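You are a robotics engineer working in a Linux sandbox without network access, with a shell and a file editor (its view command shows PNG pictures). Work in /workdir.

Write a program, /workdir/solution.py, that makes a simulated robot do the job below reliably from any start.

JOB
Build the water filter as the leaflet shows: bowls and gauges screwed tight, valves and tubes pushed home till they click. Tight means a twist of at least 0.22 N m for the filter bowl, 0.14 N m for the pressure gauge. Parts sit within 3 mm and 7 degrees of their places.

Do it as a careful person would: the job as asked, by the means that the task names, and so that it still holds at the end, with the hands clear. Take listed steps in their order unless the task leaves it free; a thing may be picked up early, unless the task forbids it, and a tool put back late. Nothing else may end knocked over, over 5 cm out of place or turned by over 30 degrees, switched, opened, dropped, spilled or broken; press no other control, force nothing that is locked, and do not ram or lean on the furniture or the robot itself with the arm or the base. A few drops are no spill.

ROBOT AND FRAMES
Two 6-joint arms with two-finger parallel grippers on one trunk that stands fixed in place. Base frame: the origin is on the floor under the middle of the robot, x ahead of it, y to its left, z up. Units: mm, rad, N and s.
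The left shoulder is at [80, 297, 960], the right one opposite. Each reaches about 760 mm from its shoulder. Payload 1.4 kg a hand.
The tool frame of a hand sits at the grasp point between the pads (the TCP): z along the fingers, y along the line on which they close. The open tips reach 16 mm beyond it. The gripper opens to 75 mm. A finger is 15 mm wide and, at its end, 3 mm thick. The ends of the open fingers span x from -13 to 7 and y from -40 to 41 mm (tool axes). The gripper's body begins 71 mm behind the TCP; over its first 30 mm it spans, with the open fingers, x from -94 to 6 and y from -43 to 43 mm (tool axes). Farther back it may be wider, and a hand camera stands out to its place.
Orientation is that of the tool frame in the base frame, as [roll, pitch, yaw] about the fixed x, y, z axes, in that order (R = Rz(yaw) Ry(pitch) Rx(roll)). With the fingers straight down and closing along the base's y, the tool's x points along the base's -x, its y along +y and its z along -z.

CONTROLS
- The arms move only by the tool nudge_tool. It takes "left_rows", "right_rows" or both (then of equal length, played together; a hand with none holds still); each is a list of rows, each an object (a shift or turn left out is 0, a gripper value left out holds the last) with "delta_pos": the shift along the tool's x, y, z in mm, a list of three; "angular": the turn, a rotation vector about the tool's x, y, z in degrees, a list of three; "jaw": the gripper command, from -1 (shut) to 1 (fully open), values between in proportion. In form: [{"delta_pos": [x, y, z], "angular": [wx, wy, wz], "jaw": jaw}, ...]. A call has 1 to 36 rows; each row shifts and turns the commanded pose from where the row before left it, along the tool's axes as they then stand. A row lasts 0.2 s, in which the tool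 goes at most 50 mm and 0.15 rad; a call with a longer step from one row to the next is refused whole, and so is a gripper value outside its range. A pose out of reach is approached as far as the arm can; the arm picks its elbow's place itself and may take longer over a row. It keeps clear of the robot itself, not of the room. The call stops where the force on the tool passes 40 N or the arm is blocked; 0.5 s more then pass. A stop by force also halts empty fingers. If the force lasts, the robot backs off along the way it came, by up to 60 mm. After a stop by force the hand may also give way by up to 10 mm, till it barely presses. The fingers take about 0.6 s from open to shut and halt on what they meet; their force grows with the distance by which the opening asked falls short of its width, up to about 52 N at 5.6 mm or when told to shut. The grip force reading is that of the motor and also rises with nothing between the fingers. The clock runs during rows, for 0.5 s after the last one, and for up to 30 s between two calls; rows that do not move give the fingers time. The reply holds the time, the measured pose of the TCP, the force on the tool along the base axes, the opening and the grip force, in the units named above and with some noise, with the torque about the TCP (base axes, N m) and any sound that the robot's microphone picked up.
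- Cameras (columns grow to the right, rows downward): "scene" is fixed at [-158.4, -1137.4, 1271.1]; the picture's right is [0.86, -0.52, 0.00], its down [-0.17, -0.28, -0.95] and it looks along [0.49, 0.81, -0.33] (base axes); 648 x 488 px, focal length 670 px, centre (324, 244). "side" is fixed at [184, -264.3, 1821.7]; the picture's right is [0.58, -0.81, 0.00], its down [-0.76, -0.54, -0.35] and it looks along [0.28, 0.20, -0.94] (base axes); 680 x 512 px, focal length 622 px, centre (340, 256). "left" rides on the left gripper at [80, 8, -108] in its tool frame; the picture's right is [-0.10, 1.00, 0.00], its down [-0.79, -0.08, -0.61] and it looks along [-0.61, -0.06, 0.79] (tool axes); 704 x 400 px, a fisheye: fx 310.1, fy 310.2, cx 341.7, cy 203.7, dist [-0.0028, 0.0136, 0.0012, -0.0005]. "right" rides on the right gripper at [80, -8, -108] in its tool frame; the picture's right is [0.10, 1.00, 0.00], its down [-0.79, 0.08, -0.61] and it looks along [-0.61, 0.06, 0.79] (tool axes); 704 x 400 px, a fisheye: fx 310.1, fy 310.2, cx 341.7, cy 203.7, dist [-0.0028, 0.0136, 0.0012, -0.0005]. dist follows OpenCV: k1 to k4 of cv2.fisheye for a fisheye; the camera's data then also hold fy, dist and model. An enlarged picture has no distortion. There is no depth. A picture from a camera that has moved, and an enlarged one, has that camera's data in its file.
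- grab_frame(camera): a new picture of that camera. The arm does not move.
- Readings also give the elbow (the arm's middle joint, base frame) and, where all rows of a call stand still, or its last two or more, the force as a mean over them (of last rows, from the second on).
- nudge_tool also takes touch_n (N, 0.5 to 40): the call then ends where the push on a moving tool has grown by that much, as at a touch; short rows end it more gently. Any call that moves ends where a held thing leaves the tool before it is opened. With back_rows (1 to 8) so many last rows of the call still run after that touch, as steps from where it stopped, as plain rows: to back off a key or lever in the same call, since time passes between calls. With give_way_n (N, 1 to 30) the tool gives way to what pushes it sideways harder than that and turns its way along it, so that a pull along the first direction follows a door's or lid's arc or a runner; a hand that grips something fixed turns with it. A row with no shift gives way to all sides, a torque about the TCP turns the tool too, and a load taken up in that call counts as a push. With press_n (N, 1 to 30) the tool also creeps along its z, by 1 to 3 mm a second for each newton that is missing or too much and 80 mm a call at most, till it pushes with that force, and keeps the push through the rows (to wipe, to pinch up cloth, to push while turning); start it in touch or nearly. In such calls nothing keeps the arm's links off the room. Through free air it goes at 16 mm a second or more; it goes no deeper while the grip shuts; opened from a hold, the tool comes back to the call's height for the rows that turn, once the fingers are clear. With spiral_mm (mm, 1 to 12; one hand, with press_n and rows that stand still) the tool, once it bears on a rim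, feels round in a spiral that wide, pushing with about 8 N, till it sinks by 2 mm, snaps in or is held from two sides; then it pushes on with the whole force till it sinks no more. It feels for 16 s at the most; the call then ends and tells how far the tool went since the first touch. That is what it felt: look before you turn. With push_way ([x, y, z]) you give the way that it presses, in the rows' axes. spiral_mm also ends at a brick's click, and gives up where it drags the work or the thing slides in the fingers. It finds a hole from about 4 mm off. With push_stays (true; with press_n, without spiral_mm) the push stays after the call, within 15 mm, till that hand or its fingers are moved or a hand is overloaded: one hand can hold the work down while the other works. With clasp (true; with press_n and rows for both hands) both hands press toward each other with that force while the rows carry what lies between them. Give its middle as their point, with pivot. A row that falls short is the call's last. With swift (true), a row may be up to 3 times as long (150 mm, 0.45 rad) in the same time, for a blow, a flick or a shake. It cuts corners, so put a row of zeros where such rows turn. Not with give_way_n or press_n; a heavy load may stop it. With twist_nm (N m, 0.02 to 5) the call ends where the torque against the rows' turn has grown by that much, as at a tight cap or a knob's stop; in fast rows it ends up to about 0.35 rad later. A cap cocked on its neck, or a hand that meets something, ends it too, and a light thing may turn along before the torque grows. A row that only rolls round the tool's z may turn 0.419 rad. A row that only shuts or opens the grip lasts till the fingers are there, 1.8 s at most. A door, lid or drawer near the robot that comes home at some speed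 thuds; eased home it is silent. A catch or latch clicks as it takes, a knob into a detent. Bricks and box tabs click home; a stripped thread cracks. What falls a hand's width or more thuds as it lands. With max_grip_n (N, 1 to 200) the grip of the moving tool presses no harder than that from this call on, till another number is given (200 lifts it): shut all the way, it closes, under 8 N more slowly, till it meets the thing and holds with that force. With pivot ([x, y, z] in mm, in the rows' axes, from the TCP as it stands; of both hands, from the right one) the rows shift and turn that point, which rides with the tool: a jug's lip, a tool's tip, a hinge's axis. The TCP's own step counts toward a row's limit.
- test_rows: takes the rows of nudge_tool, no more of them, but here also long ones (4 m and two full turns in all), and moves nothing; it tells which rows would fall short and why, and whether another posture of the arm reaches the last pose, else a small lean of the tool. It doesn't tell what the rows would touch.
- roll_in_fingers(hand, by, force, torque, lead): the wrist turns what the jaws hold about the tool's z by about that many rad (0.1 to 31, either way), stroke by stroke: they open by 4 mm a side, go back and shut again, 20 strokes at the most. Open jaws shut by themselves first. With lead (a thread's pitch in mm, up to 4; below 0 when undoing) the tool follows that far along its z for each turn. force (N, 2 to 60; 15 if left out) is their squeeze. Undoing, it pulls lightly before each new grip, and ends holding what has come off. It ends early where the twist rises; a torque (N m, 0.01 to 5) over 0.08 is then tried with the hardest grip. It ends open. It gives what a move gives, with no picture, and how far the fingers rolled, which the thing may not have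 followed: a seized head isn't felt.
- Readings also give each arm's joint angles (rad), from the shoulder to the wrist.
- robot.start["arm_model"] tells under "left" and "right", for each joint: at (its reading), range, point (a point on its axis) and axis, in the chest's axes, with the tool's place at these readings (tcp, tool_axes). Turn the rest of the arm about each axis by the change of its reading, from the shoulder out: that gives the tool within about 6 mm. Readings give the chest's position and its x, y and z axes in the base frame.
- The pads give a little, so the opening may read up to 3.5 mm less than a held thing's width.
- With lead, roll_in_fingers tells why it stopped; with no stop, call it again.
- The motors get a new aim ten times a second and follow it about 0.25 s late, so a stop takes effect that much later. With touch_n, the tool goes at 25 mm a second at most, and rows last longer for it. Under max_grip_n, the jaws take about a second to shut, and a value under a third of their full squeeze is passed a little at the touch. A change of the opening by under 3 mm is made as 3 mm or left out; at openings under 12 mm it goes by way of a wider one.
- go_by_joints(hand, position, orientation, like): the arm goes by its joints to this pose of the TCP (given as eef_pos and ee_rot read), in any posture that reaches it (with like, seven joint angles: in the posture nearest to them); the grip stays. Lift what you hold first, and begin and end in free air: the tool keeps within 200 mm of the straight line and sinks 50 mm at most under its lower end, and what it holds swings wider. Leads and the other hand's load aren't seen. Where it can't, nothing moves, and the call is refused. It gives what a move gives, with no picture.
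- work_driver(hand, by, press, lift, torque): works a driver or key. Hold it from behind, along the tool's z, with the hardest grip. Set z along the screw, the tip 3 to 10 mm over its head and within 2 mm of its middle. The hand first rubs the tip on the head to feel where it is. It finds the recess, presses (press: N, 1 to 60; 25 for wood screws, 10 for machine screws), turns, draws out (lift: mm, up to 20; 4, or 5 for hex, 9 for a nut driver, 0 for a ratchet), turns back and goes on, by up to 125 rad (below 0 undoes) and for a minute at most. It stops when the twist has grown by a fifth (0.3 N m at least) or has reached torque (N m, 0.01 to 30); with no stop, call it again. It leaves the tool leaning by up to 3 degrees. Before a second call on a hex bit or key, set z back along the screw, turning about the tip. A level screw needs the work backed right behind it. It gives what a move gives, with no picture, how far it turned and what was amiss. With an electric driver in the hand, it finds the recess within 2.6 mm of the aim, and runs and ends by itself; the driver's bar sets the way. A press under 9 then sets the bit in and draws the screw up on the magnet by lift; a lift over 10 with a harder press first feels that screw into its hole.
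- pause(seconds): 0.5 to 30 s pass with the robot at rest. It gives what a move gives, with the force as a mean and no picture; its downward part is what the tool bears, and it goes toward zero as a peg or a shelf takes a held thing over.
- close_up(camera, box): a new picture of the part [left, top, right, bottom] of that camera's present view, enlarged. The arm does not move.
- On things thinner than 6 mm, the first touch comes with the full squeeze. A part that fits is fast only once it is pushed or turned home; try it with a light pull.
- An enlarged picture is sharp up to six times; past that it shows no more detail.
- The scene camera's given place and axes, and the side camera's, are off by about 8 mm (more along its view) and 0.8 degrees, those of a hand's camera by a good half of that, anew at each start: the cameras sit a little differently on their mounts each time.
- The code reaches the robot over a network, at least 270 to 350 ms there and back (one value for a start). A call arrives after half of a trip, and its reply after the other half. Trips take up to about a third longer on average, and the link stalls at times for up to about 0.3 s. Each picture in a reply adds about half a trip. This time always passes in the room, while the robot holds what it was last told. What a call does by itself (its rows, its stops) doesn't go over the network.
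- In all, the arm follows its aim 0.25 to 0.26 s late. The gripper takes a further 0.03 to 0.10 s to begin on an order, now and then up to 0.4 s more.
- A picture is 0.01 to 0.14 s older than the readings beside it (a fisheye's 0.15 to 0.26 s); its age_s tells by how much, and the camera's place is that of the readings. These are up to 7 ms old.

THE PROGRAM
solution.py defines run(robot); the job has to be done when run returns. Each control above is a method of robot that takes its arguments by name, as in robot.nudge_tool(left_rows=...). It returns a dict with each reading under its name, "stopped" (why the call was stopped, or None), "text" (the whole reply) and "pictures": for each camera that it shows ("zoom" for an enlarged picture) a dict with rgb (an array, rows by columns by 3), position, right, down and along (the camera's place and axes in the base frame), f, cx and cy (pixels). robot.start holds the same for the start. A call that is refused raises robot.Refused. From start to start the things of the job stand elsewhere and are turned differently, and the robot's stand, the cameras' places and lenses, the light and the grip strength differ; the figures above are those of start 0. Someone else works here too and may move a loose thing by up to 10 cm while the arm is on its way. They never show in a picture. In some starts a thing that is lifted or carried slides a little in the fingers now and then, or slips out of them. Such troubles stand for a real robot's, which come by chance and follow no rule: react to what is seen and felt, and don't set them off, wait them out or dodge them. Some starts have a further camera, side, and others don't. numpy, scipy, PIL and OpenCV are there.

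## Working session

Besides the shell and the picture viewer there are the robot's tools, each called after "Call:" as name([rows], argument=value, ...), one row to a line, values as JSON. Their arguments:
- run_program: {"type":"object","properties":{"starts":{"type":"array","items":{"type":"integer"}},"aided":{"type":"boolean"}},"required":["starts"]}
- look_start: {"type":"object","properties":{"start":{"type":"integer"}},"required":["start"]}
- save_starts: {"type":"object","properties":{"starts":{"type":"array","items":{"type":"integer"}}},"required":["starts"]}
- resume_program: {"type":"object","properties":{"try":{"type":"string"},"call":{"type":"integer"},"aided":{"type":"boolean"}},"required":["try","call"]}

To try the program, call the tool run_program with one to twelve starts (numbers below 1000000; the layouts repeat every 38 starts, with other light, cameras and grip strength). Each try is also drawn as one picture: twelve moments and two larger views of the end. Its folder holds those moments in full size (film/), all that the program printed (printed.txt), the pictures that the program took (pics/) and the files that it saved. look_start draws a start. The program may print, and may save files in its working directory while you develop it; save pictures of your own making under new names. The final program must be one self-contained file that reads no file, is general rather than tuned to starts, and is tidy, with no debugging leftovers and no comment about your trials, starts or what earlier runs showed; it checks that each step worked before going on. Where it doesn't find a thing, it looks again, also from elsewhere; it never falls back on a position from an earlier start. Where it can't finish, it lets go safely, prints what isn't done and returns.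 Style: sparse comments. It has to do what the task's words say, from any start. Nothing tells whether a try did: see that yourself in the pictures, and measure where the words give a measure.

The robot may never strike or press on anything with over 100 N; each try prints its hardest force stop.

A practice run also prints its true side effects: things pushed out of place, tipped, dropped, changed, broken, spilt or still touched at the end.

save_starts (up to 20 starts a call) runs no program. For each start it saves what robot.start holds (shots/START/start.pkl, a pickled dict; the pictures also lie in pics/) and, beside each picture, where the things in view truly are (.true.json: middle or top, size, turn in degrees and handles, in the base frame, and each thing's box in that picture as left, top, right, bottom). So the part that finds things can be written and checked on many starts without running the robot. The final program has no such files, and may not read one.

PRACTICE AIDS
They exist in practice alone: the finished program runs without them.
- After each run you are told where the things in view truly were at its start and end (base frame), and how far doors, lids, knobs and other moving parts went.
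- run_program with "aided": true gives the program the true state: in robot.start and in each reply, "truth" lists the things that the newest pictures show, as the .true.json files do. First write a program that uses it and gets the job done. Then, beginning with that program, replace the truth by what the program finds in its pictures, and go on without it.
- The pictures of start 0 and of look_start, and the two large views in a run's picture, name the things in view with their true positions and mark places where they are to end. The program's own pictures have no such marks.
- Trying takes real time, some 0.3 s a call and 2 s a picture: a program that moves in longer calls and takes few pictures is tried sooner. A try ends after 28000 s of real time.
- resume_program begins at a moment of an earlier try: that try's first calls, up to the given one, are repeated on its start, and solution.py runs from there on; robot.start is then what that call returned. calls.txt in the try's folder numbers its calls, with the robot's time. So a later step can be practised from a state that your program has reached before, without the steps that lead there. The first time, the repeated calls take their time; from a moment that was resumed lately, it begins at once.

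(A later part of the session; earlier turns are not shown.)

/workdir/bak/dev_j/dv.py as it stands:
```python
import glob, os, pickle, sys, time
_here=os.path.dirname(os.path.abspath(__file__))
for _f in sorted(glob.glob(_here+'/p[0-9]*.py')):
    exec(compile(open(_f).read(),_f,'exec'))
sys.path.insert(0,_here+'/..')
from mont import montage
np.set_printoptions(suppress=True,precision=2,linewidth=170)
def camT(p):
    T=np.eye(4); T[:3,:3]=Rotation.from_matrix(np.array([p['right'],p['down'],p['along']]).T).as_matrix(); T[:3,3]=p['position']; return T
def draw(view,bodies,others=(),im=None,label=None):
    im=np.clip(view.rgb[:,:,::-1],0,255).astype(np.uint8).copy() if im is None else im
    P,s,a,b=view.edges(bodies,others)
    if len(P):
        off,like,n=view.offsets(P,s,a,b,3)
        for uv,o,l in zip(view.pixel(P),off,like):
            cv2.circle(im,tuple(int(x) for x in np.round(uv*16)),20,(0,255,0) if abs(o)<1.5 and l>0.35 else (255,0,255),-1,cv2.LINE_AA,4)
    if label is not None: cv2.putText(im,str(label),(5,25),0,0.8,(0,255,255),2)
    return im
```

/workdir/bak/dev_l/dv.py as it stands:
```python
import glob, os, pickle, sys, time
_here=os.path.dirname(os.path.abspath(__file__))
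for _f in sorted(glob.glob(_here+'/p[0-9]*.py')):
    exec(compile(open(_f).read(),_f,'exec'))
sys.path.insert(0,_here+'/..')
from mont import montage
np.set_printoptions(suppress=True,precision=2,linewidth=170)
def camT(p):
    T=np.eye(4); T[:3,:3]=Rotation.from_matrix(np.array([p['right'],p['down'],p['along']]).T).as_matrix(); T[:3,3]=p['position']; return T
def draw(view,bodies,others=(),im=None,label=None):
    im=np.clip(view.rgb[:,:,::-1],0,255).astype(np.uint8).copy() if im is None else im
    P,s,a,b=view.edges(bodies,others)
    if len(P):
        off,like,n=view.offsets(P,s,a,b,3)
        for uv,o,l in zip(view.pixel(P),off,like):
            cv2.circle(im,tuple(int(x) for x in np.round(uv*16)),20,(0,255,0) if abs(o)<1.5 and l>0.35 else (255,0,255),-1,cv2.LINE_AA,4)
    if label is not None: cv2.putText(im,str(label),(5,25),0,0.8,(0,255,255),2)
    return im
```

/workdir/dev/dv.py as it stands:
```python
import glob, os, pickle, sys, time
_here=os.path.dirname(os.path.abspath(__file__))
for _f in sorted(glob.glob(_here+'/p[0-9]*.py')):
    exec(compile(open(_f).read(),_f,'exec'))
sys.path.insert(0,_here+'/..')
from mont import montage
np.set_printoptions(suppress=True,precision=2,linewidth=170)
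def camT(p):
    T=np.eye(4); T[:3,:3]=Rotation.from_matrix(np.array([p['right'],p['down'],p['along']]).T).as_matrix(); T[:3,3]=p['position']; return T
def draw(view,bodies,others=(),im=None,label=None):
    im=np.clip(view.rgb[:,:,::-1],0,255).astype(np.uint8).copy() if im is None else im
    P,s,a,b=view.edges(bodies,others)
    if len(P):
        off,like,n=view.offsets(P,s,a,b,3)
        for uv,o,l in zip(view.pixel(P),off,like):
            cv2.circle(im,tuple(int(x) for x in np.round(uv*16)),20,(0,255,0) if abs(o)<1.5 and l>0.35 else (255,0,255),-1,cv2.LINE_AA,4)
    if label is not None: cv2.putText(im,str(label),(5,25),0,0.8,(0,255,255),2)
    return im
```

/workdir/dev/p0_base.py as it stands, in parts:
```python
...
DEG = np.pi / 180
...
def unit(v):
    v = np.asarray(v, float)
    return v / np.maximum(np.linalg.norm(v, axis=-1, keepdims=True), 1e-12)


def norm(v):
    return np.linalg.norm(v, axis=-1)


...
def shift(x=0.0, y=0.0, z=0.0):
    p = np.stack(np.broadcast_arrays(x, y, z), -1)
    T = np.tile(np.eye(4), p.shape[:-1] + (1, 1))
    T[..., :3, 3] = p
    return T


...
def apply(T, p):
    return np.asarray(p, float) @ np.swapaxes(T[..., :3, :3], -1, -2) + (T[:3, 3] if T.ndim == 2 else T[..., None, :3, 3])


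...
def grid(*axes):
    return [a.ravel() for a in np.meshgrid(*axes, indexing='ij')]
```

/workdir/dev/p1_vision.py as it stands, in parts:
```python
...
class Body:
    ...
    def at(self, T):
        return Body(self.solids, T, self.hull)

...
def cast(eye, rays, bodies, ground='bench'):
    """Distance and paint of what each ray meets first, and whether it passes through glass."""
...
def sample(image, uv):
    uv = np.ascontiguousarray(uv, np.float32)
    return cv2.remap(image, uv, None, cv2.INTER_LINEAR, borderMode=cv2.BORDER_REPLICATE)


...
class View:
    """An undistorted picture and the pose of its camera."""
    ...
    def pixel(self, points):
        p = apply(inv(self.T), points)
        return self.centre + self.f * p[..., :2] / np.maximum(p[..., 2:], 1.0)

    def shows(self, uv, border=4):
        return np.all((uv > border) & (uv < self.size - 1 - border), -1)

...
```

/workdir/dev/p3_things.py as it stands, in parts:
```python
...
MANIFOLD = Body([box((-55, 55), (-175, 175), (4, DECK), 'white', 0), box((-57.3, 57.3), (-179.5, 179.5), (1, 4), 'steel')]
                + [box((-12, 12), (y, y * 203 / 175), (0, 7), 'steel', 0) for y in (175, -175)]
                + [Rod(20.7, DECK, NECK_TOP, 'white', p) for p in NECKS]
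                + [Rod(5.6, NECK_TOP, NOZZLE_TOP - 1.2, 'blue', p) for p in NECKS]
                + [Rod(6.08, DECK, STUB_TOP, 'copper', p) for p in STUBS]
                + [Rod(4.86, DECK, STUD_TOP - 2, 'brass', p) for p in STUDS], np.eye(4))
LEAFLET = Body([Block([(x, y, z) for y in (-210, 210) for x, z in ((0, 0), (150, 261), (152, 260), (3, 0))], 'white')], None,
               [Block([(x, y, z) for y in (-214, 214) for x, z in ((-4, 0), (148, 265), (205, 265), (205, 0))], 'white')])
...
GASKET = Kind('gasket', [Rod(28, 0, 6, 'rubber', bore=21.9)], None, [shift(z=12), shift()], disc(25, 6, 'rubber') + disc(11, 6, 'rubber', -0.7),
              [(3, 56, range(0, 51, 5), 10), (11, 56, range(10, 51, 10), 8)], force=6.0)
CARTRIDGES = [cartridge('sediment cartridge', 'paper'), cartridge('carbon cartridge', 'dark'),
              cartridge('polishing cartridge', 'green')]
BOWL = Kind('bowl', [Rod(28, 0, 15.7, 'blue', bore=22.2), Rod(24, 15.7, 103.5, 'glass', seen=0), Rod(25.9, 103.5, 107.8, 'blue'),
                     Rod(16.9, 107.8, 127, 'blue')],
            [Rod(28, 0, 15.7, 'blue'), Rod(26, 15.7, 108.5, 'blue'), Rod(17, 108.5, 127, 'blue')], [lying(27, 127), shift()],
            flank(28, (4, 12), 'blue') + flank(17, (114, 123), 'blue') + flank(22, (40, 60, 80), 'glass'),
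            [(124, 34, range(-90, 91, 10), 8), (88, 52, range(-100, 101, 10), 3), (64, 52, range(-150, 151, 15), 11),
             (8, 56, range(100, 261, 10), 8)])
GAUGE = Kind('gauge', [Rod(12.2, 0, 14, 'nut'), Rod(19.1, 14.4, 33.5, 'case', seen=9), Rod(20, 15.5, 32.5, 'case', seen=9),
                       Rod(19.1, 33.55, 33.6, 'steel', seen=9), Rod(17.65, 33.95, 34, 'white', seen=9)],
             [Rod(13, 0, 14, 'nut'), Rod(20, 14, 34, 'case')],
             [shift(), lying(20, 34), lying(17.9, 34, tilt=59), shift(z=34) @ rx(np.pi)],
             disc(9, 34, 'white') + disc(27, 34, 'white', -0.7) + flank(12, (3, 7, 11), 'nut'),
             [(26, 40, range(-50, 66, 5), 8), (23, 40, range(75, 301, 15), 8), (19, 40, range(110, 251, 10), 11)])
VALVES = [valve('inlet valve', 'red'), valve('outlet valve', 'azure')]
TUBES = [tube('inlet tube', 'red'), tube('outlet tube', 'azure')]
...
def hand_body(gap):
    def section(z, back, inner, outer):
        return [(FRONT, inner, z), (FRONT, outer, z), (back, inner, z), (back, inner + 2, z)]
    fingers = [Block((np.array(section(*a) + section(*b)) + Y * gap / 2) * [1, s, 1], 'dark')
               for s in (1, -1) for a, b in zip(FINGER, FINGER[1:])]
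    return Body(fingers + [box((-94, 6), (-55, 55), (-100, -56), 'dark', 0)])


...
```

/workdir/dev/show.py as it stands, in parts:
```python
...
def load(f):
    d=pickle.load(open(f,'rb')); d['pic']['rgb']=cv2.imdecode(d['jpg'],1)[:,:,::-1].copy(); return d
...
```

```bash
cd /workdir; cat dev/p8_job.py
```

```text
# ---------------------------------------------------------------- the job

# where to try a fitting, in turn: along the camera's line of sight, which is known least well, and across it
TRIES = [spot for r, first in ((1.3, 0), (2.4, 0), (1.3, 0.5), (3.2, 0.5))
         for spot in [(0, 0)] * 2 + [(1.2 * r * np.cos(a), r * np.sin(a)) for a in (first + np.array([0, 3, 1, 4, 2, 5])) * 60 * DEG]]
# pitch, grip force, and the rise of the twist (N m) that counts as tight
THREADS = {BOWL: (3.0, 28.0, 0.26), GAUGE: (1.67, 20.0, 0.16)}


class Job(Hands):
    """Puts each part into its seat."""

    def __init__(self, robot):
        super().__init__(robot)
        self.steps = steps()

    def level_ring(self, arm, top):
        """Whether the hand can hold its ring level over a neck. If not, the ring's low side is set on the neck to turn it in the fingers."""
        grasp, angles = inv(arm.load[1]), np.outer(np.arange(13) * 3 * DEG, [1, -1]).ravel()
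        poses = motion(np.outer(angles, np.r_[0, 0, 0, (top @ grasp)[:3, 1]]), top[:3, 3]) @ top
        heights = 5 + 28 * abs(angles)
        q = arm.joints(shift(z=heights) @ poses @ grasp)
        best = np.argmax((slack(q) > 0.03 + 0.1 * (angles != 0)) & (self.room(arm, q) > -2))
        if best == 0 or not self.at_neck(arm):
            return True
        point, aside = arm.load[1][:3, 3], -7 * unit(poses[best, :2, 2])
        arm.settle(shift(z=heights[best]) @ poses[best] @ grasp, 4.0, point, 4.0)
        arm.hop(shift(*aside, -2) @ poses[best] @ grasp, point, (heights[best] + 2) * Z, free=False)
        arm.line(shift(z=7) @ arm.T, 5.0)
        self.measure_grip(arm)
        return False

    def poise(self, arm, seat, goal):
        """Lines the held part up just over its fitting."""
        if seat.kind is GASKET:
            for above in range(9, -1, -3):
                if self.squashed(arm):
                    arm.line(shift(z=seat.entry + above) @ goal @ inv(arm.load[1]), 6.0)
                    arm.play([arm.command] * 2)
            if self.at_neck(arm) and arm.squeeze < 15:
                arm.grip(25.0)
            any(self.level_ring(arm, shift(z=seat.entry) @ goal) for _ in range(4))
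            return self.align(arm, shift(z=seat.entry + 4.5) @ goal, rise=4.0)
        arm.settle(shift(z=seat.lift) @ goal @ inv(arm.load[1]), 4.0)
        self.check_grip(arm)
        if seat.kind is BOWL:
            self.align(arm, shift(z=seat.lift - 5) @ goal, 2.2)
        self.align(arm, shift(z=seat.entry + 7) @ goal)

    def enter(self, arm, seat, goal):
        """Lowers the held part into its fitting; where it lands on the rim, it is tried a little aside."""
        depth, ring, look = min(seat.entry - seat.free, 7), seat.kind is GASKET, True
        inside = seat.entry - 0.55 * depth
        for count, (along, across) in enumerate(TRIES, 1):
            if look:
                self.poise(arm, seat, goal)
            sight = unit((goal - arm.camera(arm.x))[:3, 3] * [1, 1, 0])
            aim = shift(*(along * sight + across * np.cross(Z, sight) + (seat.entry - depth - 2) * Z)) @ goal
            arm.hop(aim @ inv(arm.load[1]), arm.load[1][:3, 3], (depth + 8) * Z, free=False)
            look = ring or count % 8 == 0 or (self.held(arm) - goal)[2, 3] < inside
            if look:
                arm.relax()
                seen = self.look_over(arm, goal[:3, 3]) or not ring or self.measure_grip(arm)
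                off = between(goal, self.held(arm))
                raised = off[2] + seat.kind.solids[0].r * norm(off[3:5])
                if seen and off[2] < inside and raised < seat.entry - 1.5 - ring and norm(off[:2]) < 7 and norm(off[3:5]) < (8 + 5 * ring) * DEG:
                    return
                arm.line(shift(z=seat.entry + 4 - off[2]) @ arm.T, 5.0)
                if ring:
                    self.measure_grip(arm)
        raise Trouble(f'the {seat.kind.name} does not go in')

    def push(self, arm, force):
        """Bears straight down on the held part, and eases off again."""
        lead, ramp = arm.lead(arm.q, arm.load[1][:3, 3], force), np.linspace(0, 1, int(force / 3) + 3)
        return arm.play([arm.q + u * lead for u in (*ramp[1:], 1, 1, 1, *ramp[-2::-1], 0)], free=False)

    def fit_gasket(self, arm, seat, goal):
        self.enter(arm, seat, goal)
        self.lower(arm, goal, seat.drop - 2)
        self.let_go(arm)

    def fit_cartridge(self, arm, seat, goal):
        self.enter(arm, seat, goal)
        self.lower(arm, goal, -3)
        self.push(arm, 6.0)
        self.let_go(arm)

    def fit_plug(self, arm, seat, goal):
        """A valve or a tube is pushed ever harder till it clicks."""
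        self.enter(arm, seat, goal)
        clicks = arm.clicks
        self.lower(arm, goal, seat.free - 1)
        for force in (6, 12, 17, 22, 27, 32, 36):
            self.push(arm, force)
            if arm.clicks > clicks:
                seat.begun.fast = True
                return self.let_go(arm)
        raise Trouble(f'the {seat.kind.name} does not click')

    def fit_threaded(self, arm, seat, goal):
        self.enter(arm, seat, goal)
        self.lower(arm, goal, seat.free - 1)
        self.let_go(arm)
        seat.begun.T, seat.strokes = shift(z=seat.free) @ seat.T, []

    def tighten(self, seat, part):
        """Takes a new hold of a part that stands on its thread, and screws it down."""
        arm, grasp, angle = Planner(self, part).wrench(part.T)
        self.use(arm)
        self.travel(arm, arm.joints(part.T @ grasp @ shift(z=-STANDOFF)), part.kind.widths.min() + SPARE + 2)
        self.fix(arm, self.look_seat(arm, part), part.centre)
        self.reach_in(arm, part.T @ grasp)
        tight, needed = 0, THREADS[part.kind][2]
        for _ in np.arange(0, 6.5, angle / (2 * np.pi)):
            turns, twist = self.stroke(arm, seat, grasp, angle)
            tight += turns > 2.4 and twist > np.median([t for n, t in seat.strokes if n <= 2.4]) + needed
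            if tight == 2:
                arm.line(arm.T @ shift(z=-STANDOFF))
                return arm
            arm.follow([arm.joints(part.T @ rz(-a) @ grasp) for a in np.linspace(angle, 0, 7)[1:]], 30.0)
            arm.settle(part.T @ grasp, 2.0)
        raise Trouble(f'the {part.kind.name} does not get tight')

    def stroke(self, arm, seat, grasp, angle):
        """Grips, turns and opens again; the pads slip once the part is well tight. Returns the turns so far and the twist."""
        part, (pitch, force, _), turns = seat.begun, THREADS[seat.kind], seat.turns + angle / (2 * np.pi)
        axis = apply(inv(grasp), grasp[2, 3] * Z)
        arm.grip(force * np.clip(1 + 0.3 * (turns - 3.6), 1, 1.5))
        if abs(arm.gap - part.kind.widths.min()) > 6:
            raise Trouble(f'the fingers missed the {part.kind.name}')
        way = [arm.joints(shift(z=-pitch * a / (2 * np.pi)) @ part.T @ rz(-a) @ grasp) for a in np.linspace(0, angle, 7)[1:]]
        aims = [q + arm.lead(q, axis, 2.5) for q in arm.paced(way, 20.0)]
        stopped = arm.play([*aims, aims[-1]], free=False)
        twist = arm.twist(axis)
        arm.relax()
        arm.relax(part.kind.widths.min() + SPARE + 2)
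        if stopped:
            raise Trouble(f'the hand was stopped while turning the {part.kind.name}')
        part.T = shift(z=-min(pitch * angle / (2 * np.pi), part.T[2, 3] - seat.T[2, 3])) @ part.T
        seat.strokes.append((turns, twist))
        return turns, twist

    def look_seat(self, arm, part):
        ends = [(0, np.clip(part.centre[1] + y, -180, 180), DECK) for y in (-110, 110)]
        return arm.look(np.vstack([corners(part.centre, part.radius + 10), ends]))

    def check(self, arm, seat, part, high=0.0):
        """Whether the part is seen in its seat, or up to so high above it. If not, it is noted as it was seen, or as lost."""
        seen = None
        for turn in range(4):
            part.T = shift(z=high / 2) @ seat.T
            if turn or norm(arm.T[:3, 3] - part.centre) > 200:
                self.face(arm, part.centre, 240, 0.3 + turn)
            view = self.look_seat(arm, part)
            if self.fix(arm, view, part.centre):
                view.contrast, prior = 0.01, spread([2.5, 2.5, 2.5 + high / 3], 0.5 if part.fast else 3) * (1 if turn < 2 else 8)
                fit = view.fit([part], self.bodies(part) + arm.own(), part.centre, spun(prior, part.kind, part.T))
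                # a gauge's case and a valve's glossy flank hardly stand out against the deck
                if fit.share > (0.35 if part.kind in [GAUGE, *VALVES] else 0.55) and fit.count > 25:
                    seen, rise = motion(fit.step, part.centre) @ part.T, np.clip(fit.step[2], -high / 2, high / 2)
                    if norm(fit.step[:3] - rise * Z) < 3 and norm(fit.step[3:]) < 6 * DEG:
                        part.T = shift(z=rise) @ part.T
                        return True
        part.home, part.T = seat.T, seen
        return False

    def choose(self, seat):
        """A part for the seat and its next move; where none can be taken as it lies, one is drawn in and there is no move yet."""
        self.survey()
        loose = [p for p in self.placed(seat.kind) if not p.fitted]
        others = [s for step in self.steps for s in step if s.kind is seat.kind and not s.part]
        free = [p for p in loose if seat.holds(p.T)] or [p for p in loose if not any(s.holds(p.T) for s in others)]
        for part in sorted(free, key=lambda p: norm(p.centre - seat.T[:3, 3])):
            if part.kind in TUBES and abs(part.T[2, 2]) < 0.5 and part.T[0, 2] < 0:
                # either end of a tube may go in; the nearer one suits the wrist
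                part.T = part.T @ shift(z=part.kind.height) @ rx(np.pi)
            with contextlib.suppress(Trouble):
                return part, Planner(self, part).plan(seat)
        if not free or seat.holds(free[0].T):
            raise Trouble(f'no {seat.kind.name} can be taken')
        part = free[self.rng.integers(len(free))]
        if self.refresh(self.arms[int(part.centre[1] < 0)], part):
            self.draw_in(part)
        return part, None

    def place(self, seat):
        """Takes a part to the seat, by way of rests on the bench if need be. Returns the arm that did it."""
        fit = (self.fit_gasket if seat.kind is GASKET else self.fit_cartridge if seat.kind in CARTRIDGES
               else self.fit_threaded if seat.kind in THREADS else self.fit_plug)
        for _ in range(8):
            part, move = self.choose(seat)
            if move and self.refresh(move.arm, part):
                move = Planner(self, part).plan(seat)
                self.take(move.arm, part, move.grip, move.heading)
                if move.last:
                    seat.begun = part
                    if not self.at_neck(move.arm):
                        self.bring(move.arm, shift(z=seat.lift) @ move.goal)
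                    fit(move.arm, seat, move.goal)
                    return move.arm
                self.put_down(move.arm, move.goal)
        raise Trouble('too many moves')

    def stays(self, arm, seat):
        """Whether an earlier try has left a part at the seat that need not be taken out again."""
        part, threaded = seat.begun, seat.kind in THREADS
        if not part or not seat.holds(part.home if part.T is None else part.T):
            return False
        sound = part.fast or (seat.turns < 6 if threaded else seat.kind not in VALVES + TUBES)
        return self.check(arm, seat, part, seat.free * threaded) and sound

    def fill(self, seat):
        arm = self.arms[int(seat.T[1, 3] < 0)]
        if not self.stays(arm, seat):
            arm = self.place(seat)
        if seat.kind in THREADS:
            arm = self.tighten(seat, seat.begun)
        if not self.check(arm, seat, seat.begun):
            raise Trouble(f'the {seat.kind.name} is not in its seat')
        seat.part, seat.begun.fitted = seat.begun, True
        for arm in self.arms:
            arm.snags = []

    def withdraw(self):
        """Puts down what a hand holds, and takes the hands off the work."""
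        for arm in self.arms:
            arm.snags.append(arm.T)
            for _ in range(3):
                with contextlib.suppress(Trouble, self.robot.Refused):
                    if arm.load and self.at_neck(arm):
                        self.let_go(arm)
                    if arm.load:
                        arm.relax()
                        self.lift(arm)
                        self.put_down(arm, Planner(self, arm.load[0]).spare(arm))
            with contextlib.suppress(Trouble, self.robot.Refused):
                if not arm.load:
                    self.back_off(arm)

    def attempt(self, work, *arguments):
        try:
            work(*arguments)
            return True
        except (Trouble, self.robot.Refused) as trouble:
            print(f'Trying again: {trouble}.')
            self.withdraw()
            return False

    def build(self):
        if not all(any(self.attempt(self.calibrate, arm) for _ in range(3)) for arm in self.arms):
            return
        self.survey()
        self.find_furniture()
        self.surveyed = True
        for step in self.steps:
            for _, seat, _ in itertools.product(range(4), step, range(2)):
                if not seat.part:
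                    self.attempt(self.fill, seat)
            if not all(seat.part for seat in step):
                return

    def park(self):
        for arm in self.arms:
            if arm.load:
                self.let_go(arm)
            self.travel(arm, self.rest_pose(arm))


def run(robot):
    job = Job(robot)
    job.build()
    any(job.attempt(job.park) for _ in range(3))
    left = [seat.kind.name for step in job.steps for seat in step if not seat.part]
    print('Not fitted: ' + ', '.join(left) + '.' if left else 'The water filter is built.')
```

```bash
cd /workdir; cat > dev/ci.py <<'E'
from dv import *
import show
def one(f):
    d=show.load(f)
    if not d.get('truth') or d['M'] is None or not d['parts']: return []
    v=View(d['pic'],d['T1'],d['balance']); out=[]
    kinds={k.name:k for k in [GASKET,BOWL,GAUGE,*CARTRIDGES,*VALVES,*TUBES]}
    bodies=[kinds[n].at(T) for n,T,_ in d['parts'] if T is not None]
    hand=[hand_body(round(d['gap'])).at(d['tool'])]
    for t in d['truth']:
        if 'cartridge' not in t['name']: continue
        c=np.array(t['centre'])-d['M']
        near=[b for b in bodies if b.solids is kinds[t['name']].solids and norm(b.centre-c)<5]
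        if not near: continue
        T=near[0].T; others=[b for b in bodies if b is not near[0]]+hand+[MANIFOLD,LEAFLET.at(shift(85))]
        eye=v.T[:3,3]
        if norm(eye-c)>520: continue
        a,z=grid(np.arange(24)*15*DEG,np.arange(12,76,9.0))
        n=np.c_[np.cos(a),np.sin(a),0*a]; p=apply(T,17.5*n+np.outer(z,Z)); n=n@T[:3,:3].T
        rays=unit(p-eye); uv=v.pixel(p); depth,_,veiled=cast(eye,rays,others)
        face=-(rays*n).sum(1); ok=(depth>norm(p-eye)-3)&~veiled&v.shows(uv)
        a=np.arange(24)*15*DEG; cp=apply(T,np.c_[13*np.cos(a),13*np.sin(a),85+0*a]); cu=v.pixel(cp); cd,_,cv=cast(eye,unit(cp-eye),others); cok=(cd>norm(cp-eye)-3)&~cv&v.shows(cu)
        cap=np.median(sample(v.tint,cu[None,cok])[0],0) if cok.sum()>5 and (eye-cp[0])@T[:3,2]>30 else np.full(3,np.nan)
        out.append((f,t['name'],face[ok],sample(v.tint,uv[None])[0][ok],cap,T[2,2],c))
    return out
if __name__=='__main__':
    R=[]
    for run in sorted(glob.glob('/workdir/runs/06[5-7]*')+glob.glob('/workdir/runs/075*')):
        for f in sorted(glob.glob(run+'/rec/*.pkl'))[:110]: R+=one(f)
    pickle.dump(R,open('/tmp/ci.pkl','wb')); print(len(R))
E
cd dev; time OMP_NUM_THREADS=1 python ci.py; python - <<'E'
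import pickle,numpy as np
np.set_printoptions(suppress=True,precision=2,linewidth=170)
R=pickle.load(open('/tmp/ci.pkl','rb'))
for thr in (0.2,0.3,0.45):
  for name in ('sediment','carbon','polishing'):
    rows=np.array([np.r_[np.median(t[f>thr],0),cap[2],np.median(t[f>thr,2])-cap[2]] for _,n,f,t,cap,up,c in R if name in n and (f>thr).sum()>=15])
    print(thr,name,len(rows),'of',sum(name in r[1] for r in R))
    for k,l in enumerate(('rg','bg','lum','cap','lum-cap')): print('   ',l,np.nanquantile(rows[:,k],[0,0.002,0.01,0.05,0.5,0.95,0.99,0.998,1]))
E
```

```text
9036
0.2 sediment 572 of 2842
    rg [-0.07 -0.06 -0.06 -0.05  0.06  0.1   0.13  0.16  0.17]
    bg [-0.21 -0.2  -0.17 -0.14 -0.09  0.01  0.03  0.03  0.03]
    lum [4.01 4.02 4.1  4.2  4.71 4.98 5.08 5.16 5.2 ]
    cap [3.73 3.75 3.81 3.96 4.73 5.15 5.21 5.26 5.3 ]
    lum-cap [-0.88 -0.87 -0.65 -0.45  0.01  0.7   0.98  1.1   1.21]
0.2 carbon 740 of 3027
    rg [-0.18 -0.16 -0.07 -0.02  0.05  0.11  0.14  0.18  0.23]
    bg [-0.22 -0.19 -0.16 -0.12 -0.06  0.02  0.08  0.35  0.37]
    lum [2.72 2.78 2.85 3.07 3.46 3.8  4.06 4.53 5.05]
    cap [3.79 3.8  3.85 4.1  4.87 5.2  5.34 5.41 5.45]
    lum-cap [-2.11 -2.09 -2.01 -1.78 -1.4  -0.31 -0.06 -0.03 -0.03]
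0.2 polishing 596 of 3167
    rg [-0.64 -0.63 -0.61 -0.59 -0.49 -0.33 -0.16 -0.1  -0.01]
    bg [-0.64 -0.64 -0.62 -0.59 -0.51 -0.4  -0.04  0.36  0.4 ]
    lum [2.94 3.26 3.43 3.62 3.91 4.22 4.39 4.57 4.58]
    cap [4.34 4.35 4.41 4.53 4.99 5.26 5.31 5.37 5.39]
    lum-cap [-1.6  -1.54 -1.46 -1.37 -1.04 -0.59 -0.4  -0.32 -0.27]
0.3 sediment 541 of 2842
    rg [-0.07 -0.07 -0.06 -0.05  0.06  0.1   0.13  0.17  0.17]
    bg [-0.22 -0.2  -0.17 -0.14 -0.09  0.01  0.03  0.03  0.03]
    lum [3.99 4.02 4.08 4.19 4.7  4.99 5.09 5.16 5.2 ]
    cap [3.73 3.75 3.8  3.96 4.73 5.16 5.22 5.26 5.3 ]
    lum-cap [-0.84 -0.84 -0.64 -0.47  0.02  0.62  1.01  1.16  1.28]
0.3 carbon 702 of 3027
    rg [-0.17 -0.16 -0.07 -0.02  0.05  0.11  0.14  0.19  0.23]
    bg [-0.22 -0.2  -0.16 -0.12 -0.06  0.02  0.07  0.34  0.37]
    lum [2.74 2.78 2.85 3.07 3.45 3.79 3.99 4.47 4.53]
    cap [3.79 3.8  3.85 4.08 4.84 5.19 5.34 5.42 5.45]
    lum-cap [-2.12 -2.11 -1.94 -1.78 -1.39 -0.32 -0.06 -0.05 -0.03]
0.3 polishing 563 of 3167
    rg [-0.63 -0.63 -0.62 -0.6  -0.5  -0.38 -0.19 -0.1  -0.03]
    bg [-0.66 -0.65 -0.62 -0.59 -0.51 -0.42 -0.24  0.25  0.3 ]
    lum [2.93 3.25 3.42 3.6  3.9  4.22 4.42 4.58 4.58]
    cap [4.34 4.35 4.4  4.52 4.97 5.26 5.3  5.37 5.39]
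    lum-cap [-1.51 -1.49 -1.46 -1.39 -1.04 -0.59 -0.41 -0.33 -0.28]
0.45 sediment 495 of 2842
    rg [-0.07 -0.07 -0.06 -0.05  0.06  0.11  0.13  0.18  0.18]
    bg [-0.22 -0.21 -0.17 -0.14 -0.09  0.01  0.02  0.03  0.03]
    lum [3.98 4.   4.09 4.2  4.69 4.99 5.08 5.18 5.2 ]
    cap [3.73 3.75 3.79 3.95 4.69 5.16 5.21 5.26 5.3 ]
    lum-cap [-0.84 -0.84 -0.63 -0.47  0.07  0.69  1.02  1.15  1.24]
0.45 carbon 634 of 3027
    rg [-0.08 -0.07 -0.06 -0.02  0.05  0.11  0.15  0.21  0.23]
    bg [-0.22 -0.21 -0.16 -0.12 -0.07  0.02  0.06  0.07  0.09]
    lum [2.74 2.8  2.85 3.05 3.43 3.78 3.92 4.03 4.06]
    cap [3.79 3.8  3.85 4.07 4.81 5.18 5.32 5.42 5.45]
    lum-cap [-2.06 -2.03 -1.98 -1.77 -1.37 -0.35 -0.12 -0.06 -0.06]
0.45 polishing 483 of 3167
    rg [-0.66 -0.65 -0.64 -0.61 -0.52 -0.42 -0.35 -0.13 -0.03]
    bg [-0.68 -0.67 -0.63 -0.6  -0.51 -0.44 -0.38  0.14  0.29]
    lum [2.93 3.31 3.4  3.58 3.89 4.2  4.29 4.53 4.55]
    cap [4.34 4.35 4.41 4.52 4.96 5.25 5.29 5.34 5.39]
    lum-cap [-1.52 -1.5  -1.47 -1.41 -1.04 -0.59 -0.42 -0.41 -0.4 ]
real	2m10.778s
user	1m39.100s
sys	0m27.395s
```

```bash
cd /workdir; grep -n "\.sure\|sure" dev/p[0-8]*.py | grep -v "measure" | cut -c1-200; cat dev/sub.py; grep -n "def look" -A22 dev/p4_arm.py; grep -n "def aim" -A8 dev/p2_kin.py
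```

```text
dev/p3_things.py:109:        self.doubt, self.sure = 0.0, kind.round
dev/p5_bench.py:243:        if part.sure and best == 0:
dev/p5_bench.py:248:        part.sure = abs(scores[0] - scores[1]) > 12
dev/p5_bench.py:300:        """Looks for the lost parts in a wide picture, and makes sure of each in an enlarged one."""
dev/p5_bench.py:315:                    missing[0].doubt, missing[0].sure = 5.0, kind.round
def sub(f,a,b,n=1):
    s=open(f).read(); assert s.count(a)>=1,(f,a); open(f,'w').write(s.replace(a,b) if n==0 else s.replace(a,b,n))
def cut(f,a,b,new):
    s=open(f).read(); i=s.index(a); j=s.index(b,i+1) if b else len(s); open(f,'w').write(s[:i]+new+s[j:])
103:    def look(self, points):
104-        """An enlarged picture that holds these points."""
105-        p = apply(inv(self.camera(self.x)), points)
106-        xy = np.clip(p[:, :2] / np.maximum(p[:, 2:], 1), (-1.3, -1.7), (1.3, 0.6))
107-        middle = np.clip((xy.min(0) + xy.max(0)) / 2, -0.65, 0.65)
108-        half = np.clip(abs(xy - middle).max(), 0.2, 1.1)
109-        ends = middle + np.array([[-half, 0], [half, 0]])
110-        uv = ends * (self.lens['f'] * np.arctan(norm(ends)) / norm(ends))[:, None] + [self.lens['cx'], self.lens['cy']]
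111-        height, width = self.lens['rgb'].shape[:2]
112-        row = int(np.clip(uv[:, 1].mean(), 16, height - 16))
113-        box = [int(max(uv[0, 0], 0)), row - 15, int(min(uv[1, 0], width)), row + 15]
114-        picture = self.robot.close_up(camera=self.name, box=box)['pictures']['zoom']
115-        # the picture's place keeps a steady offset from the readings, unless the arm was still moving
116-        self.skews.append(picture['position'] - (chain(self.nominal, self.q)[-1] @ self.mount)[:3, 3])
117-        if norm(self.skews[-1] - np.median(self.skews[-7:], 0)) > 1.8:
118-            self.note(self.robot.pause(seconds=0.5))
119-            picture = self.robot.close_up(camera=self.name, box=box)['pictures']['zoom']
120-        return View(picture, self.camera(self.x), self.balance)
121-
122-    def own(self):
123-        """What of the arm shows in its pictures."""
124-        return [hand_body(self.gap).at(self.T)] + ([self.load[0].at(self.T @ self.load[1])] if self.load else [])
125-
44:def aim(heading, tilt, spin=0.0):
45-    """A tool orientation: fingers down, then tilted toward the heading with the camera underneath."""
46-    return rz(heading) @ ry(np.pi - tilt) @ rz(spin)
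47-
48-
49-def camera_mount(side):
50-    along = unit([-80, -8 * side, 104])
51-    right = unit(np.array([-0.0985 * side, 1, 0]) - along * (along @ [-0.0985 * side, 1, 0]))
52-    T = shift(80, 8 * side, -108)
```

```bash
cd /workdir; cat dev/p6_plan.py
```

```text
# ---------------------------------------------------------------- choosing grasps

Move = collections.namedtuple('Move', 'cost arm grip heading goal last')


class Seat:
    """Where a part is to end, and heights above that: where it enters its fitting, up to where it then
    slides freely, where it is brought in, and where it is let go."""

    def __init__(self, kind, at, z, entry, free, lift, drop=0.0):
        self.kind, self.T, self.begun, self.part, self.strokes = kind, shift(*at, z), None, None, []
        self.entry, self.free, self.lift, self.drop = entry, free, lift, drop

    @property
    def turns(self):
        return self.strokes[-1][0] if self.strokes else 0.0

    def holds(self, T):
        return norm((T - self.T)[:2, 3]) < 20


def steps():
    """The leaflet's steps, in order."""
    return [[Seat(GASKET, p, DECK, 19.4, 9, 45, drop=9) for p in NECKS],
            [Seat(k, p, NECK_TOP, 15.1, 0, 30) for k, p in zip(CARTRIDGES, NECKS)],
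            [Seat(BOWL, p, DECK + 6, 13.4, 8.7, 112, drop=8) for p in NECKS],
            [Seat(GAUGE, p, DECK, 10.8, 5, 26) for p in STUDS],
            [Seat(k, p, DECK + 4, 15.7, 1, 35) for k, p in zip(VALVES, STUBS)],
            [Seat(k, p, DECK + 34, 18, 2, 48) for k, p in zip(TUBES, STUBS)]]


def penalty(margin, least, poor, good):
    """What a small margin costs: little down to a poor one, then steeply more."""
    want = np.maximum((good - margin) / (good - poor), 0)
    return np.where(margin > least, 3 * want ** 2 + 25 * np.maximum(want - 1, 0), np.inf)


@functools.cache
def possible(kind):
    """Which grasps leave the hand clear of the part itself."""
    free = np.zeros(kind.grasps.shape[:2], bool)
    for k, width in enumerate(kind.widths):
        poses = [(kind.grasps[k], width + 1, 0.2), (kind.grasps[k] @ shift(z=-15), width + SPARE, 1)]
        free[k] = np.all([clearance(apply(T, hand_balls(gap, 0)[:, :3]), hand_balls(gap, 0)[:, 3], [kind.at(np.eye(4))], -1e3) > least
                          for T, gap, least in poses], 0)
    return free


class Planner:
    """Finds the way of a part to its seat, by up to three rests on the bench."""

    def __init__(self, bench, part):
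        self.bench, self.part, self.kind = bench, part, part.kind
        steep = np.minimum(abs(self.kind.tilts), abs(np.pi - self.kind.tilts))
        self.each = (1 + 0.3 * steep ** 2 + 8 * (self.kind.levels > self.kind.height))[:, None]

    def over_bench(self, T):
        sunk = min(apply(T, part_balls(self.kind)[:, :3])[:, 2].min(), 0)
        free, up = possible(self.kind).copy(), (shift(z=-sunk) @ T @ self.kind.grasps)[..., 2, :]
        for width in np.unique(self.kind.widths):
            balls, some = hand_balls(width + SPARE, 0), self.kind.widths == width
            free[some] &= (up[some] @ np.c_[balls[:, :3], np.ones(len(balls))].T - balls[:, 3]).min(-1) > 0.5
        return free

    def reach(self, T, allowed, lift=30.0):
        """Cost of each hand, grip and heading for the part at T, by the joints alone."""
        cost, tools = np.full((2, *allowed.shape), np.inf), T @ self.kind.grasps[allowed]
        for side, arm in enumerate(self.bench.arms):
            margin = slack(arm.joints(tools))
            some = margin > 0.03
            for way in (shift(z=lift) @ tools[some], tools[some] @ shift(z=-STANDOFF)):
                margin[some] = np.minimum(margin[some], slack(arm.joints(way)) + 0.02)
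            snagged = sum((norm(tools[:, :3, 3] - S[:3, 3]) < 70) & (np.sum(tools[:, :3, :3] * S[:3, :3], (1, 2)) > 2.85) for S in arm.snags)
            cost[side][allowed] = penalty(margin, 0.03, 0.1, 0.45) + 3 * snagged
        return cost

    def crowding(self, T, cost, ways, weight=1.0):
        """Adds the cost of what stands near the hand at T and after these moves (up, back)."""
        for side, arm in enumerate(self.bench.arms):
            bodies = self.bench.bodies(self.part) + [WALL, arm.stand]
            for width in np.unique(self.kind.widths):
                some = np.isfinite(cost[side]) & (self.kind.widths == width)[:, None]
                if some.any():
                    tools = T @ self.kind.grasps[some]
                    room = [clearance(*arm.balls(arm.joints(shift(z=up) @ tools @ shift(z=-back)), width + (SPARE if up == 0 else 0)),
                                      bodies, -4, 12) for up, back in ways]
                    cost[side][some] += weight * penalty(np.min(room, 0), -1.5, 1.5, 10)
        return cost

    def handling(self, T, lift=30.0):
        ways = [(0, 0), (0, STANDOFF / 2), (0, STANDOFF), (lift / 2, 0), (lift, 0)]
        allowed = self.over_bench(T)
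        if self.kind is GASKET and T[2, 3] < 20:
            # a ring squashes in the grip, and the fingertips must not meet its rack as they follow
            tips = apply(T @ self.kind.grasps, hand_balls(37, 0)[:, :3])
            allowed &= clearance(tips, 0, self.bench.furniture, -1e3) > 0
        return self.crowding(T, self.reach(T, allowed, lift), ways)

    def hidden(self, T):
        """Whether something stands between the camera and the part at T, just before each grasp."""
        eyes, middle = (T @ self.kind.grasps @ shift(z=-STANDOFF) @ camera_mount(0))[..., None, :3, 3], apply(T, self.kind.middle)
        return clearance(middle + (eyes - middle) * np.linspace(0.3, 0.9, 8)[:, None], 0, self.bench.bodies(self.part), -99) < 0

    def finishing(self, seat):
        cost = self.handling(shift(z=seat.drop) @ seat.T, seat.lift - seat.drop) + 1.5 * self.each
        tilts = self.kind.tilts[:, None]
        # a push should be straight and short; a tube seen end-on and a ring seen edge-on are hard to place
        if self.kind in TUBES:
            cost += 0.06 * (self.kind.levels[:, None] - 48) + 25 * np.maximum(0.15 - tilts, 0)
        return cost + (self.kind in VALVES + TUBES) * 3 * tilts ** 2 + (self.kind is GASKET) * 40 * np.maximum(tilts - 0.45, 0)

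    def wrench(self, T):
        """The arm, the first grasp and the clockwise angle of the strokes that best screw the part at T."""
        allowed, ways = self.over_bench(T) & (self.kind.widths == self.kind.widths.min())[:, None], [(0, 0), (0, STANDOFF / 2), (0, STANDOFF)]
        cost = [self.crowding(S, self.reach(S, allowed, 0.0), ways, 6.0) for S in T @ rz(np.array([0, 5, 10]) * DEG)]
        cost, spans = np.stack(cost, -1).reshape(2, -1, 72), np.arange(4, 22)
        worst = np.maximum.accumulate([np.roll(cost, k, -1) for k in range(22)])[spans]
        total = worst + 90 / spans[:, None, None, None] + 2 * self.each
        span, side, grip, heading = best = np.unravel_index(np.argmin(total), total.shape)
        if np.isinf(total[best]):
            raise Trouble('no way to turn it')
        return self.bench.arms[side], rz(5 * heading * DEG) @ self.kind.grasps[grip, 0], 5 * spans[span] * DEG

    def rests(self, lying, step):
        """Free places to put the part down: poses, their rough costs, and the cost of using them."""
        kind, radius = self.kind, self.kind.widths.max() / 2
        x, y = grid(np.arange(BENCH_X[0] + radius + 22, 200, step), np.arange(-480, 481, step + 10))
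        ways = [rz(a) @ rest for rest in kind.rests if abs(rest[2, 2]) < 0.5 for a in HEADINGS[::2]] if lying else [shift()]
        for way in ways:
            allowed = self.over_bench(way) if lying or kind.round else np.repeat(self.over_bench(way).any(1)[:, None], 24, 1)
            axis = np.c_[x, y, 0 * x + 3][:, None] + apply(way, np.outer(np.linspace(0, kind.height, 5), Z)) * [1, 1, 0]
            room = clearance(axis, radius, self.bench.bodies(self.part), -1e3, 60)
            edge = np.minimum(axis[..., 0] - BENCH_X[0], BENCH_Y[1] - abs(axis[..., 1])).min(1)
            for k in np.flatnonzero((room > 16) & (edge > radius + 20)):
                T = shift(x[k], y[k]) @ way
                cost, price = self.reach(T, allowed), 1 + lying + 20 / room[k] + 40 / edge[k] + 8 * (kind in TUBES)
                for j in range(0, 24, 24 if lying or kind.round else 2):
                    yield T @ rz(HEADINGS[j]), np.where(self.over_bench(way) if j == 0 else possible(kind), np.roll(cost, -j, -1), np.inf), price

    def spare(self, arm):
        """Where the held part can be put down as it is held: where it came from, or else at a free place in easy reach."""
        homes, foot = [] if self.kind in TUBES else [self.part.home], arm.base(arm.x)[:2, 3]
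        others = (T @ rz(a) for lying in (False, True)
                  for T, *_ in sorted(self.rests(lying, 60), key=lambda r: r[2] + abs(norm(r[0][:2, 3] - foot) - 400) / 100)
                  for a in HEADINGS[:24 if self.kind.round else 1])
        for T in itertools.chain(homes, others):
            q = arm.joints(shift(z=[0, 30]) @ T @ inv(arm.load[1]))
            if slack(q).min() > 0.03 and clearance(*arm.balls(q), self.bench.obstacles(arm), -4).min() > 0:
                return T
        raise Trouble('no place to put it down')

    def pinching(self, arm, T, gap):
        """The least margin (about mm) of each tool pose: in reach, clear of all, and meeting the part from opposite sides."""
        pads = np.array([(x, y, z) for y in np.arange(-gap / 2, gap / 2, 1.5) for x in (-3, 4) for z in (13, 9, 3, -5)])
        points = apply(T, pads)
        depth, rows = self.part.gap(points), np.arange(len(T))
        touch = np.array([points[rows, np.argmax(np.where(depth < 0, s * pads[:, 1], -99) - depth, 1)] + s * T[:, :3, 1] for s in (1, -1)])
        a, b = unit(self.part.gap(touch[:, :, None] + np.eye(3)) - self.part.gap(touch[:, :, None] - np.eye(3)))
        square = np.minimum(np.sum(unit(touch[0] - touch[1]) * (a - b), 1), np.sum(T[:, :3, 1] * (a - b), 1)) / 2
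        margins = [-depth.min(1), 30 * (square - 0.8), 6 - 13 * norm(a + b)]
        for back in (0, 15, STANDOFF):
            q = arm.joints(T @ shift(z=-back))
            balls = arm.balls(q, gap)
            margins += [25 * slack(q), clearance(*balls, self.bench.bodies(self.part) + [WALL, arm.stand], -1), clearance(*balls, [self.part], -99) - 2]
        return np.min(margins, 0)

    def pinch(self, arm):
        """For a part that no planned grip can take: a grasp and an opening that will do to draw it along the bench, or None."""
        centre, rng, found = self.part.centre, self.bench.rng, []
        out = centre - arm.base(arm.x)[:3, 3]
        for gap in np.minimum(self.kind.widths.min() + np.array([SPARE, 24, 42]), OPEN):
            best = np.array([[np.arctan2(out[1], out[0]), 0.7, 0, *centre]])
            for scale in np.outer(0.75 ** np.arange(11), [0.5, 0.3, 0.8, self.part.radius / 2, self.part.radius / 2, 8]):
                tries = np.vstack([best, best[rng.integers(len(best), size=700)] + scale * rng.standard_normal((700, 6))])
                T = shift(*tries[:, 3:].T) @ aim(*tries[:, :3].T) @ shift(z=-10)
                margin = self.pinching(arm, T, gap)
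                best = tries[np.argsort(-margin)[:20]]
            found.append((margin.max(), inv(self.part.T) @ T[margin.argmax()], gap))
        margin, grasp, gap = max(found, key=lambda f: f[0] - 0.02 * f[2])
        return (grasp, gap) if margin > 0.3 else None

    def drag(self, arm):
        """Two shifts: one draws the pinched part to a roomier place in easier reach, the other also sets it down there."""
        part, ends = self.part, self.bench.rng.uniform(-130, 130, (400, 1, 3)) * [1, 1, 0]
        low = apply(part.T, part_balls(self.kind)[:, :3])[:, 2].min()
        ways = shift(*np.moveaxis(np.hstack([ends * np.linspace(0.1, 1, 8)[:, None] + 4 * Z, ends + (2 - low) * Z]), -1, 0))
        q, at = arm.joints(ways @ arm.T), part.centre + ends[:, 0]
        room = clearance(*arm.balls(q, None, (part, inv(arm.T) @ part.T)), self.bench.obstacles(arm, part), -99)
        cost = abs(norm((at - arm.base(arm.x)[:3, 3])[:, :2]) - 420) / 10 - room.mean(1) / 2 - room[:, -1] / 2
        edge = np.minimum(at[:, 0] - BENCH_X[0], BENCH_Y[1] - abs(at[:, 1])) - part.radius
        cost[(slack(q).min(1) < 0) | (room.min(1) < -1) | (edge < 20)] = np.inf
        if np.isinf(cost.min()):
            raise Trouble(f'no way to draw the {self.kind.name} in')
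        return ways[cost.argmin(), -2:]

    def plan(self, seat):
        """The next move, with the cost of all that remain."""
        def least(cost):
            return cost.min(-1, keepdims=True) if self.kind.round else cost

        spins = np.array([0, 7.5 * DEG][:1 + self.kind.round])
        # a ring that hangs on its neck is not taken off but set right, and can be turned in the fingers there
        hangs = self.kind is GASKET and seat.holds(self.part.T)
        start = np.concatenate([self.handling(T, 8.0 if hangs else 30.0) + 4 * self.hidden(T) for T in self.part.T @ rz(spins)], -1)
        end = self.finishing(seat)
        if hangs:
            change = sum(abs(np.subtract.outer(v, v)) for v in (60 * self.kind.tilts, self.kind.levels))
            end = (end[:, None] + change[..., None]).min(2)
        stages = [([], 4.5), (self.rests(False, 40), 11), (self.rests(True, 90), 18), (self.rests(True, 47), np.inf)]
        poses, costs, prices, exact = [seat.T], [end], [0.0], {0}
        for rests, extra in [([], np.inf)] if hangs else stages:
            for T, cost, price in rests:
                if np.isfinite(cost).any():
                    poses.append(T), costs.append(cost.astype(np.float32)), prices.append(price)
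            table = np.array([least(c) for c in costs], np.float32)
            for _ in range(80):
                # onward[n][k]: the least cost from resting at place k, with n more moves at most
                onward = [np.r_[0, [np.inf] * (len(poses) - 1)]]
                leave = [table[0]]
                for _ in range(3):
                    onward.append(np.r_[0, (table[1:] + self.each + leave[-1]).min((1, 2, 3), initial=np.inf) + prices[1:]])
                    leave.append((table + onward[-1][:, None, None, None]).min(0))
                here, way = least(start), []
                for n in (3, 2, 1, 0):
                    total = here + self.each + leave[n]
                    grip = np.unravel_index(np.argmin(total), total.shape)
                    way.append((total[grip], grip, int(np.argmin(table[(slice(None), *grip)] + onward[n]))))
                    here = table[way[-1][2]]
                    if way[-1][2] == 0:
                        break
                rough = {k for *_, k in way} - exact
                if not rough or np.isinf(way[0][0]):
                    break
                for k in rough:
                    costs[k] = self.handling(poses[k])
                    table[k] = least(costs[k])
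                exact |= rough
            total, (side, grip, heading), k = way[0]
            if not rough and total < least(end).min() + extra:
                take, put = (c[side, grip].argmin() if self.kind.round else heading for c in (start, costs[k]))
                take = np.add.outer(spins, HEADINGS).flat[take]
                return Move(total, self.bench.arms[side], grip, take, poses[k] @ rz(HEADINGS[put] - take), k == 0)
        raise Trouble('no way to take it there')
```

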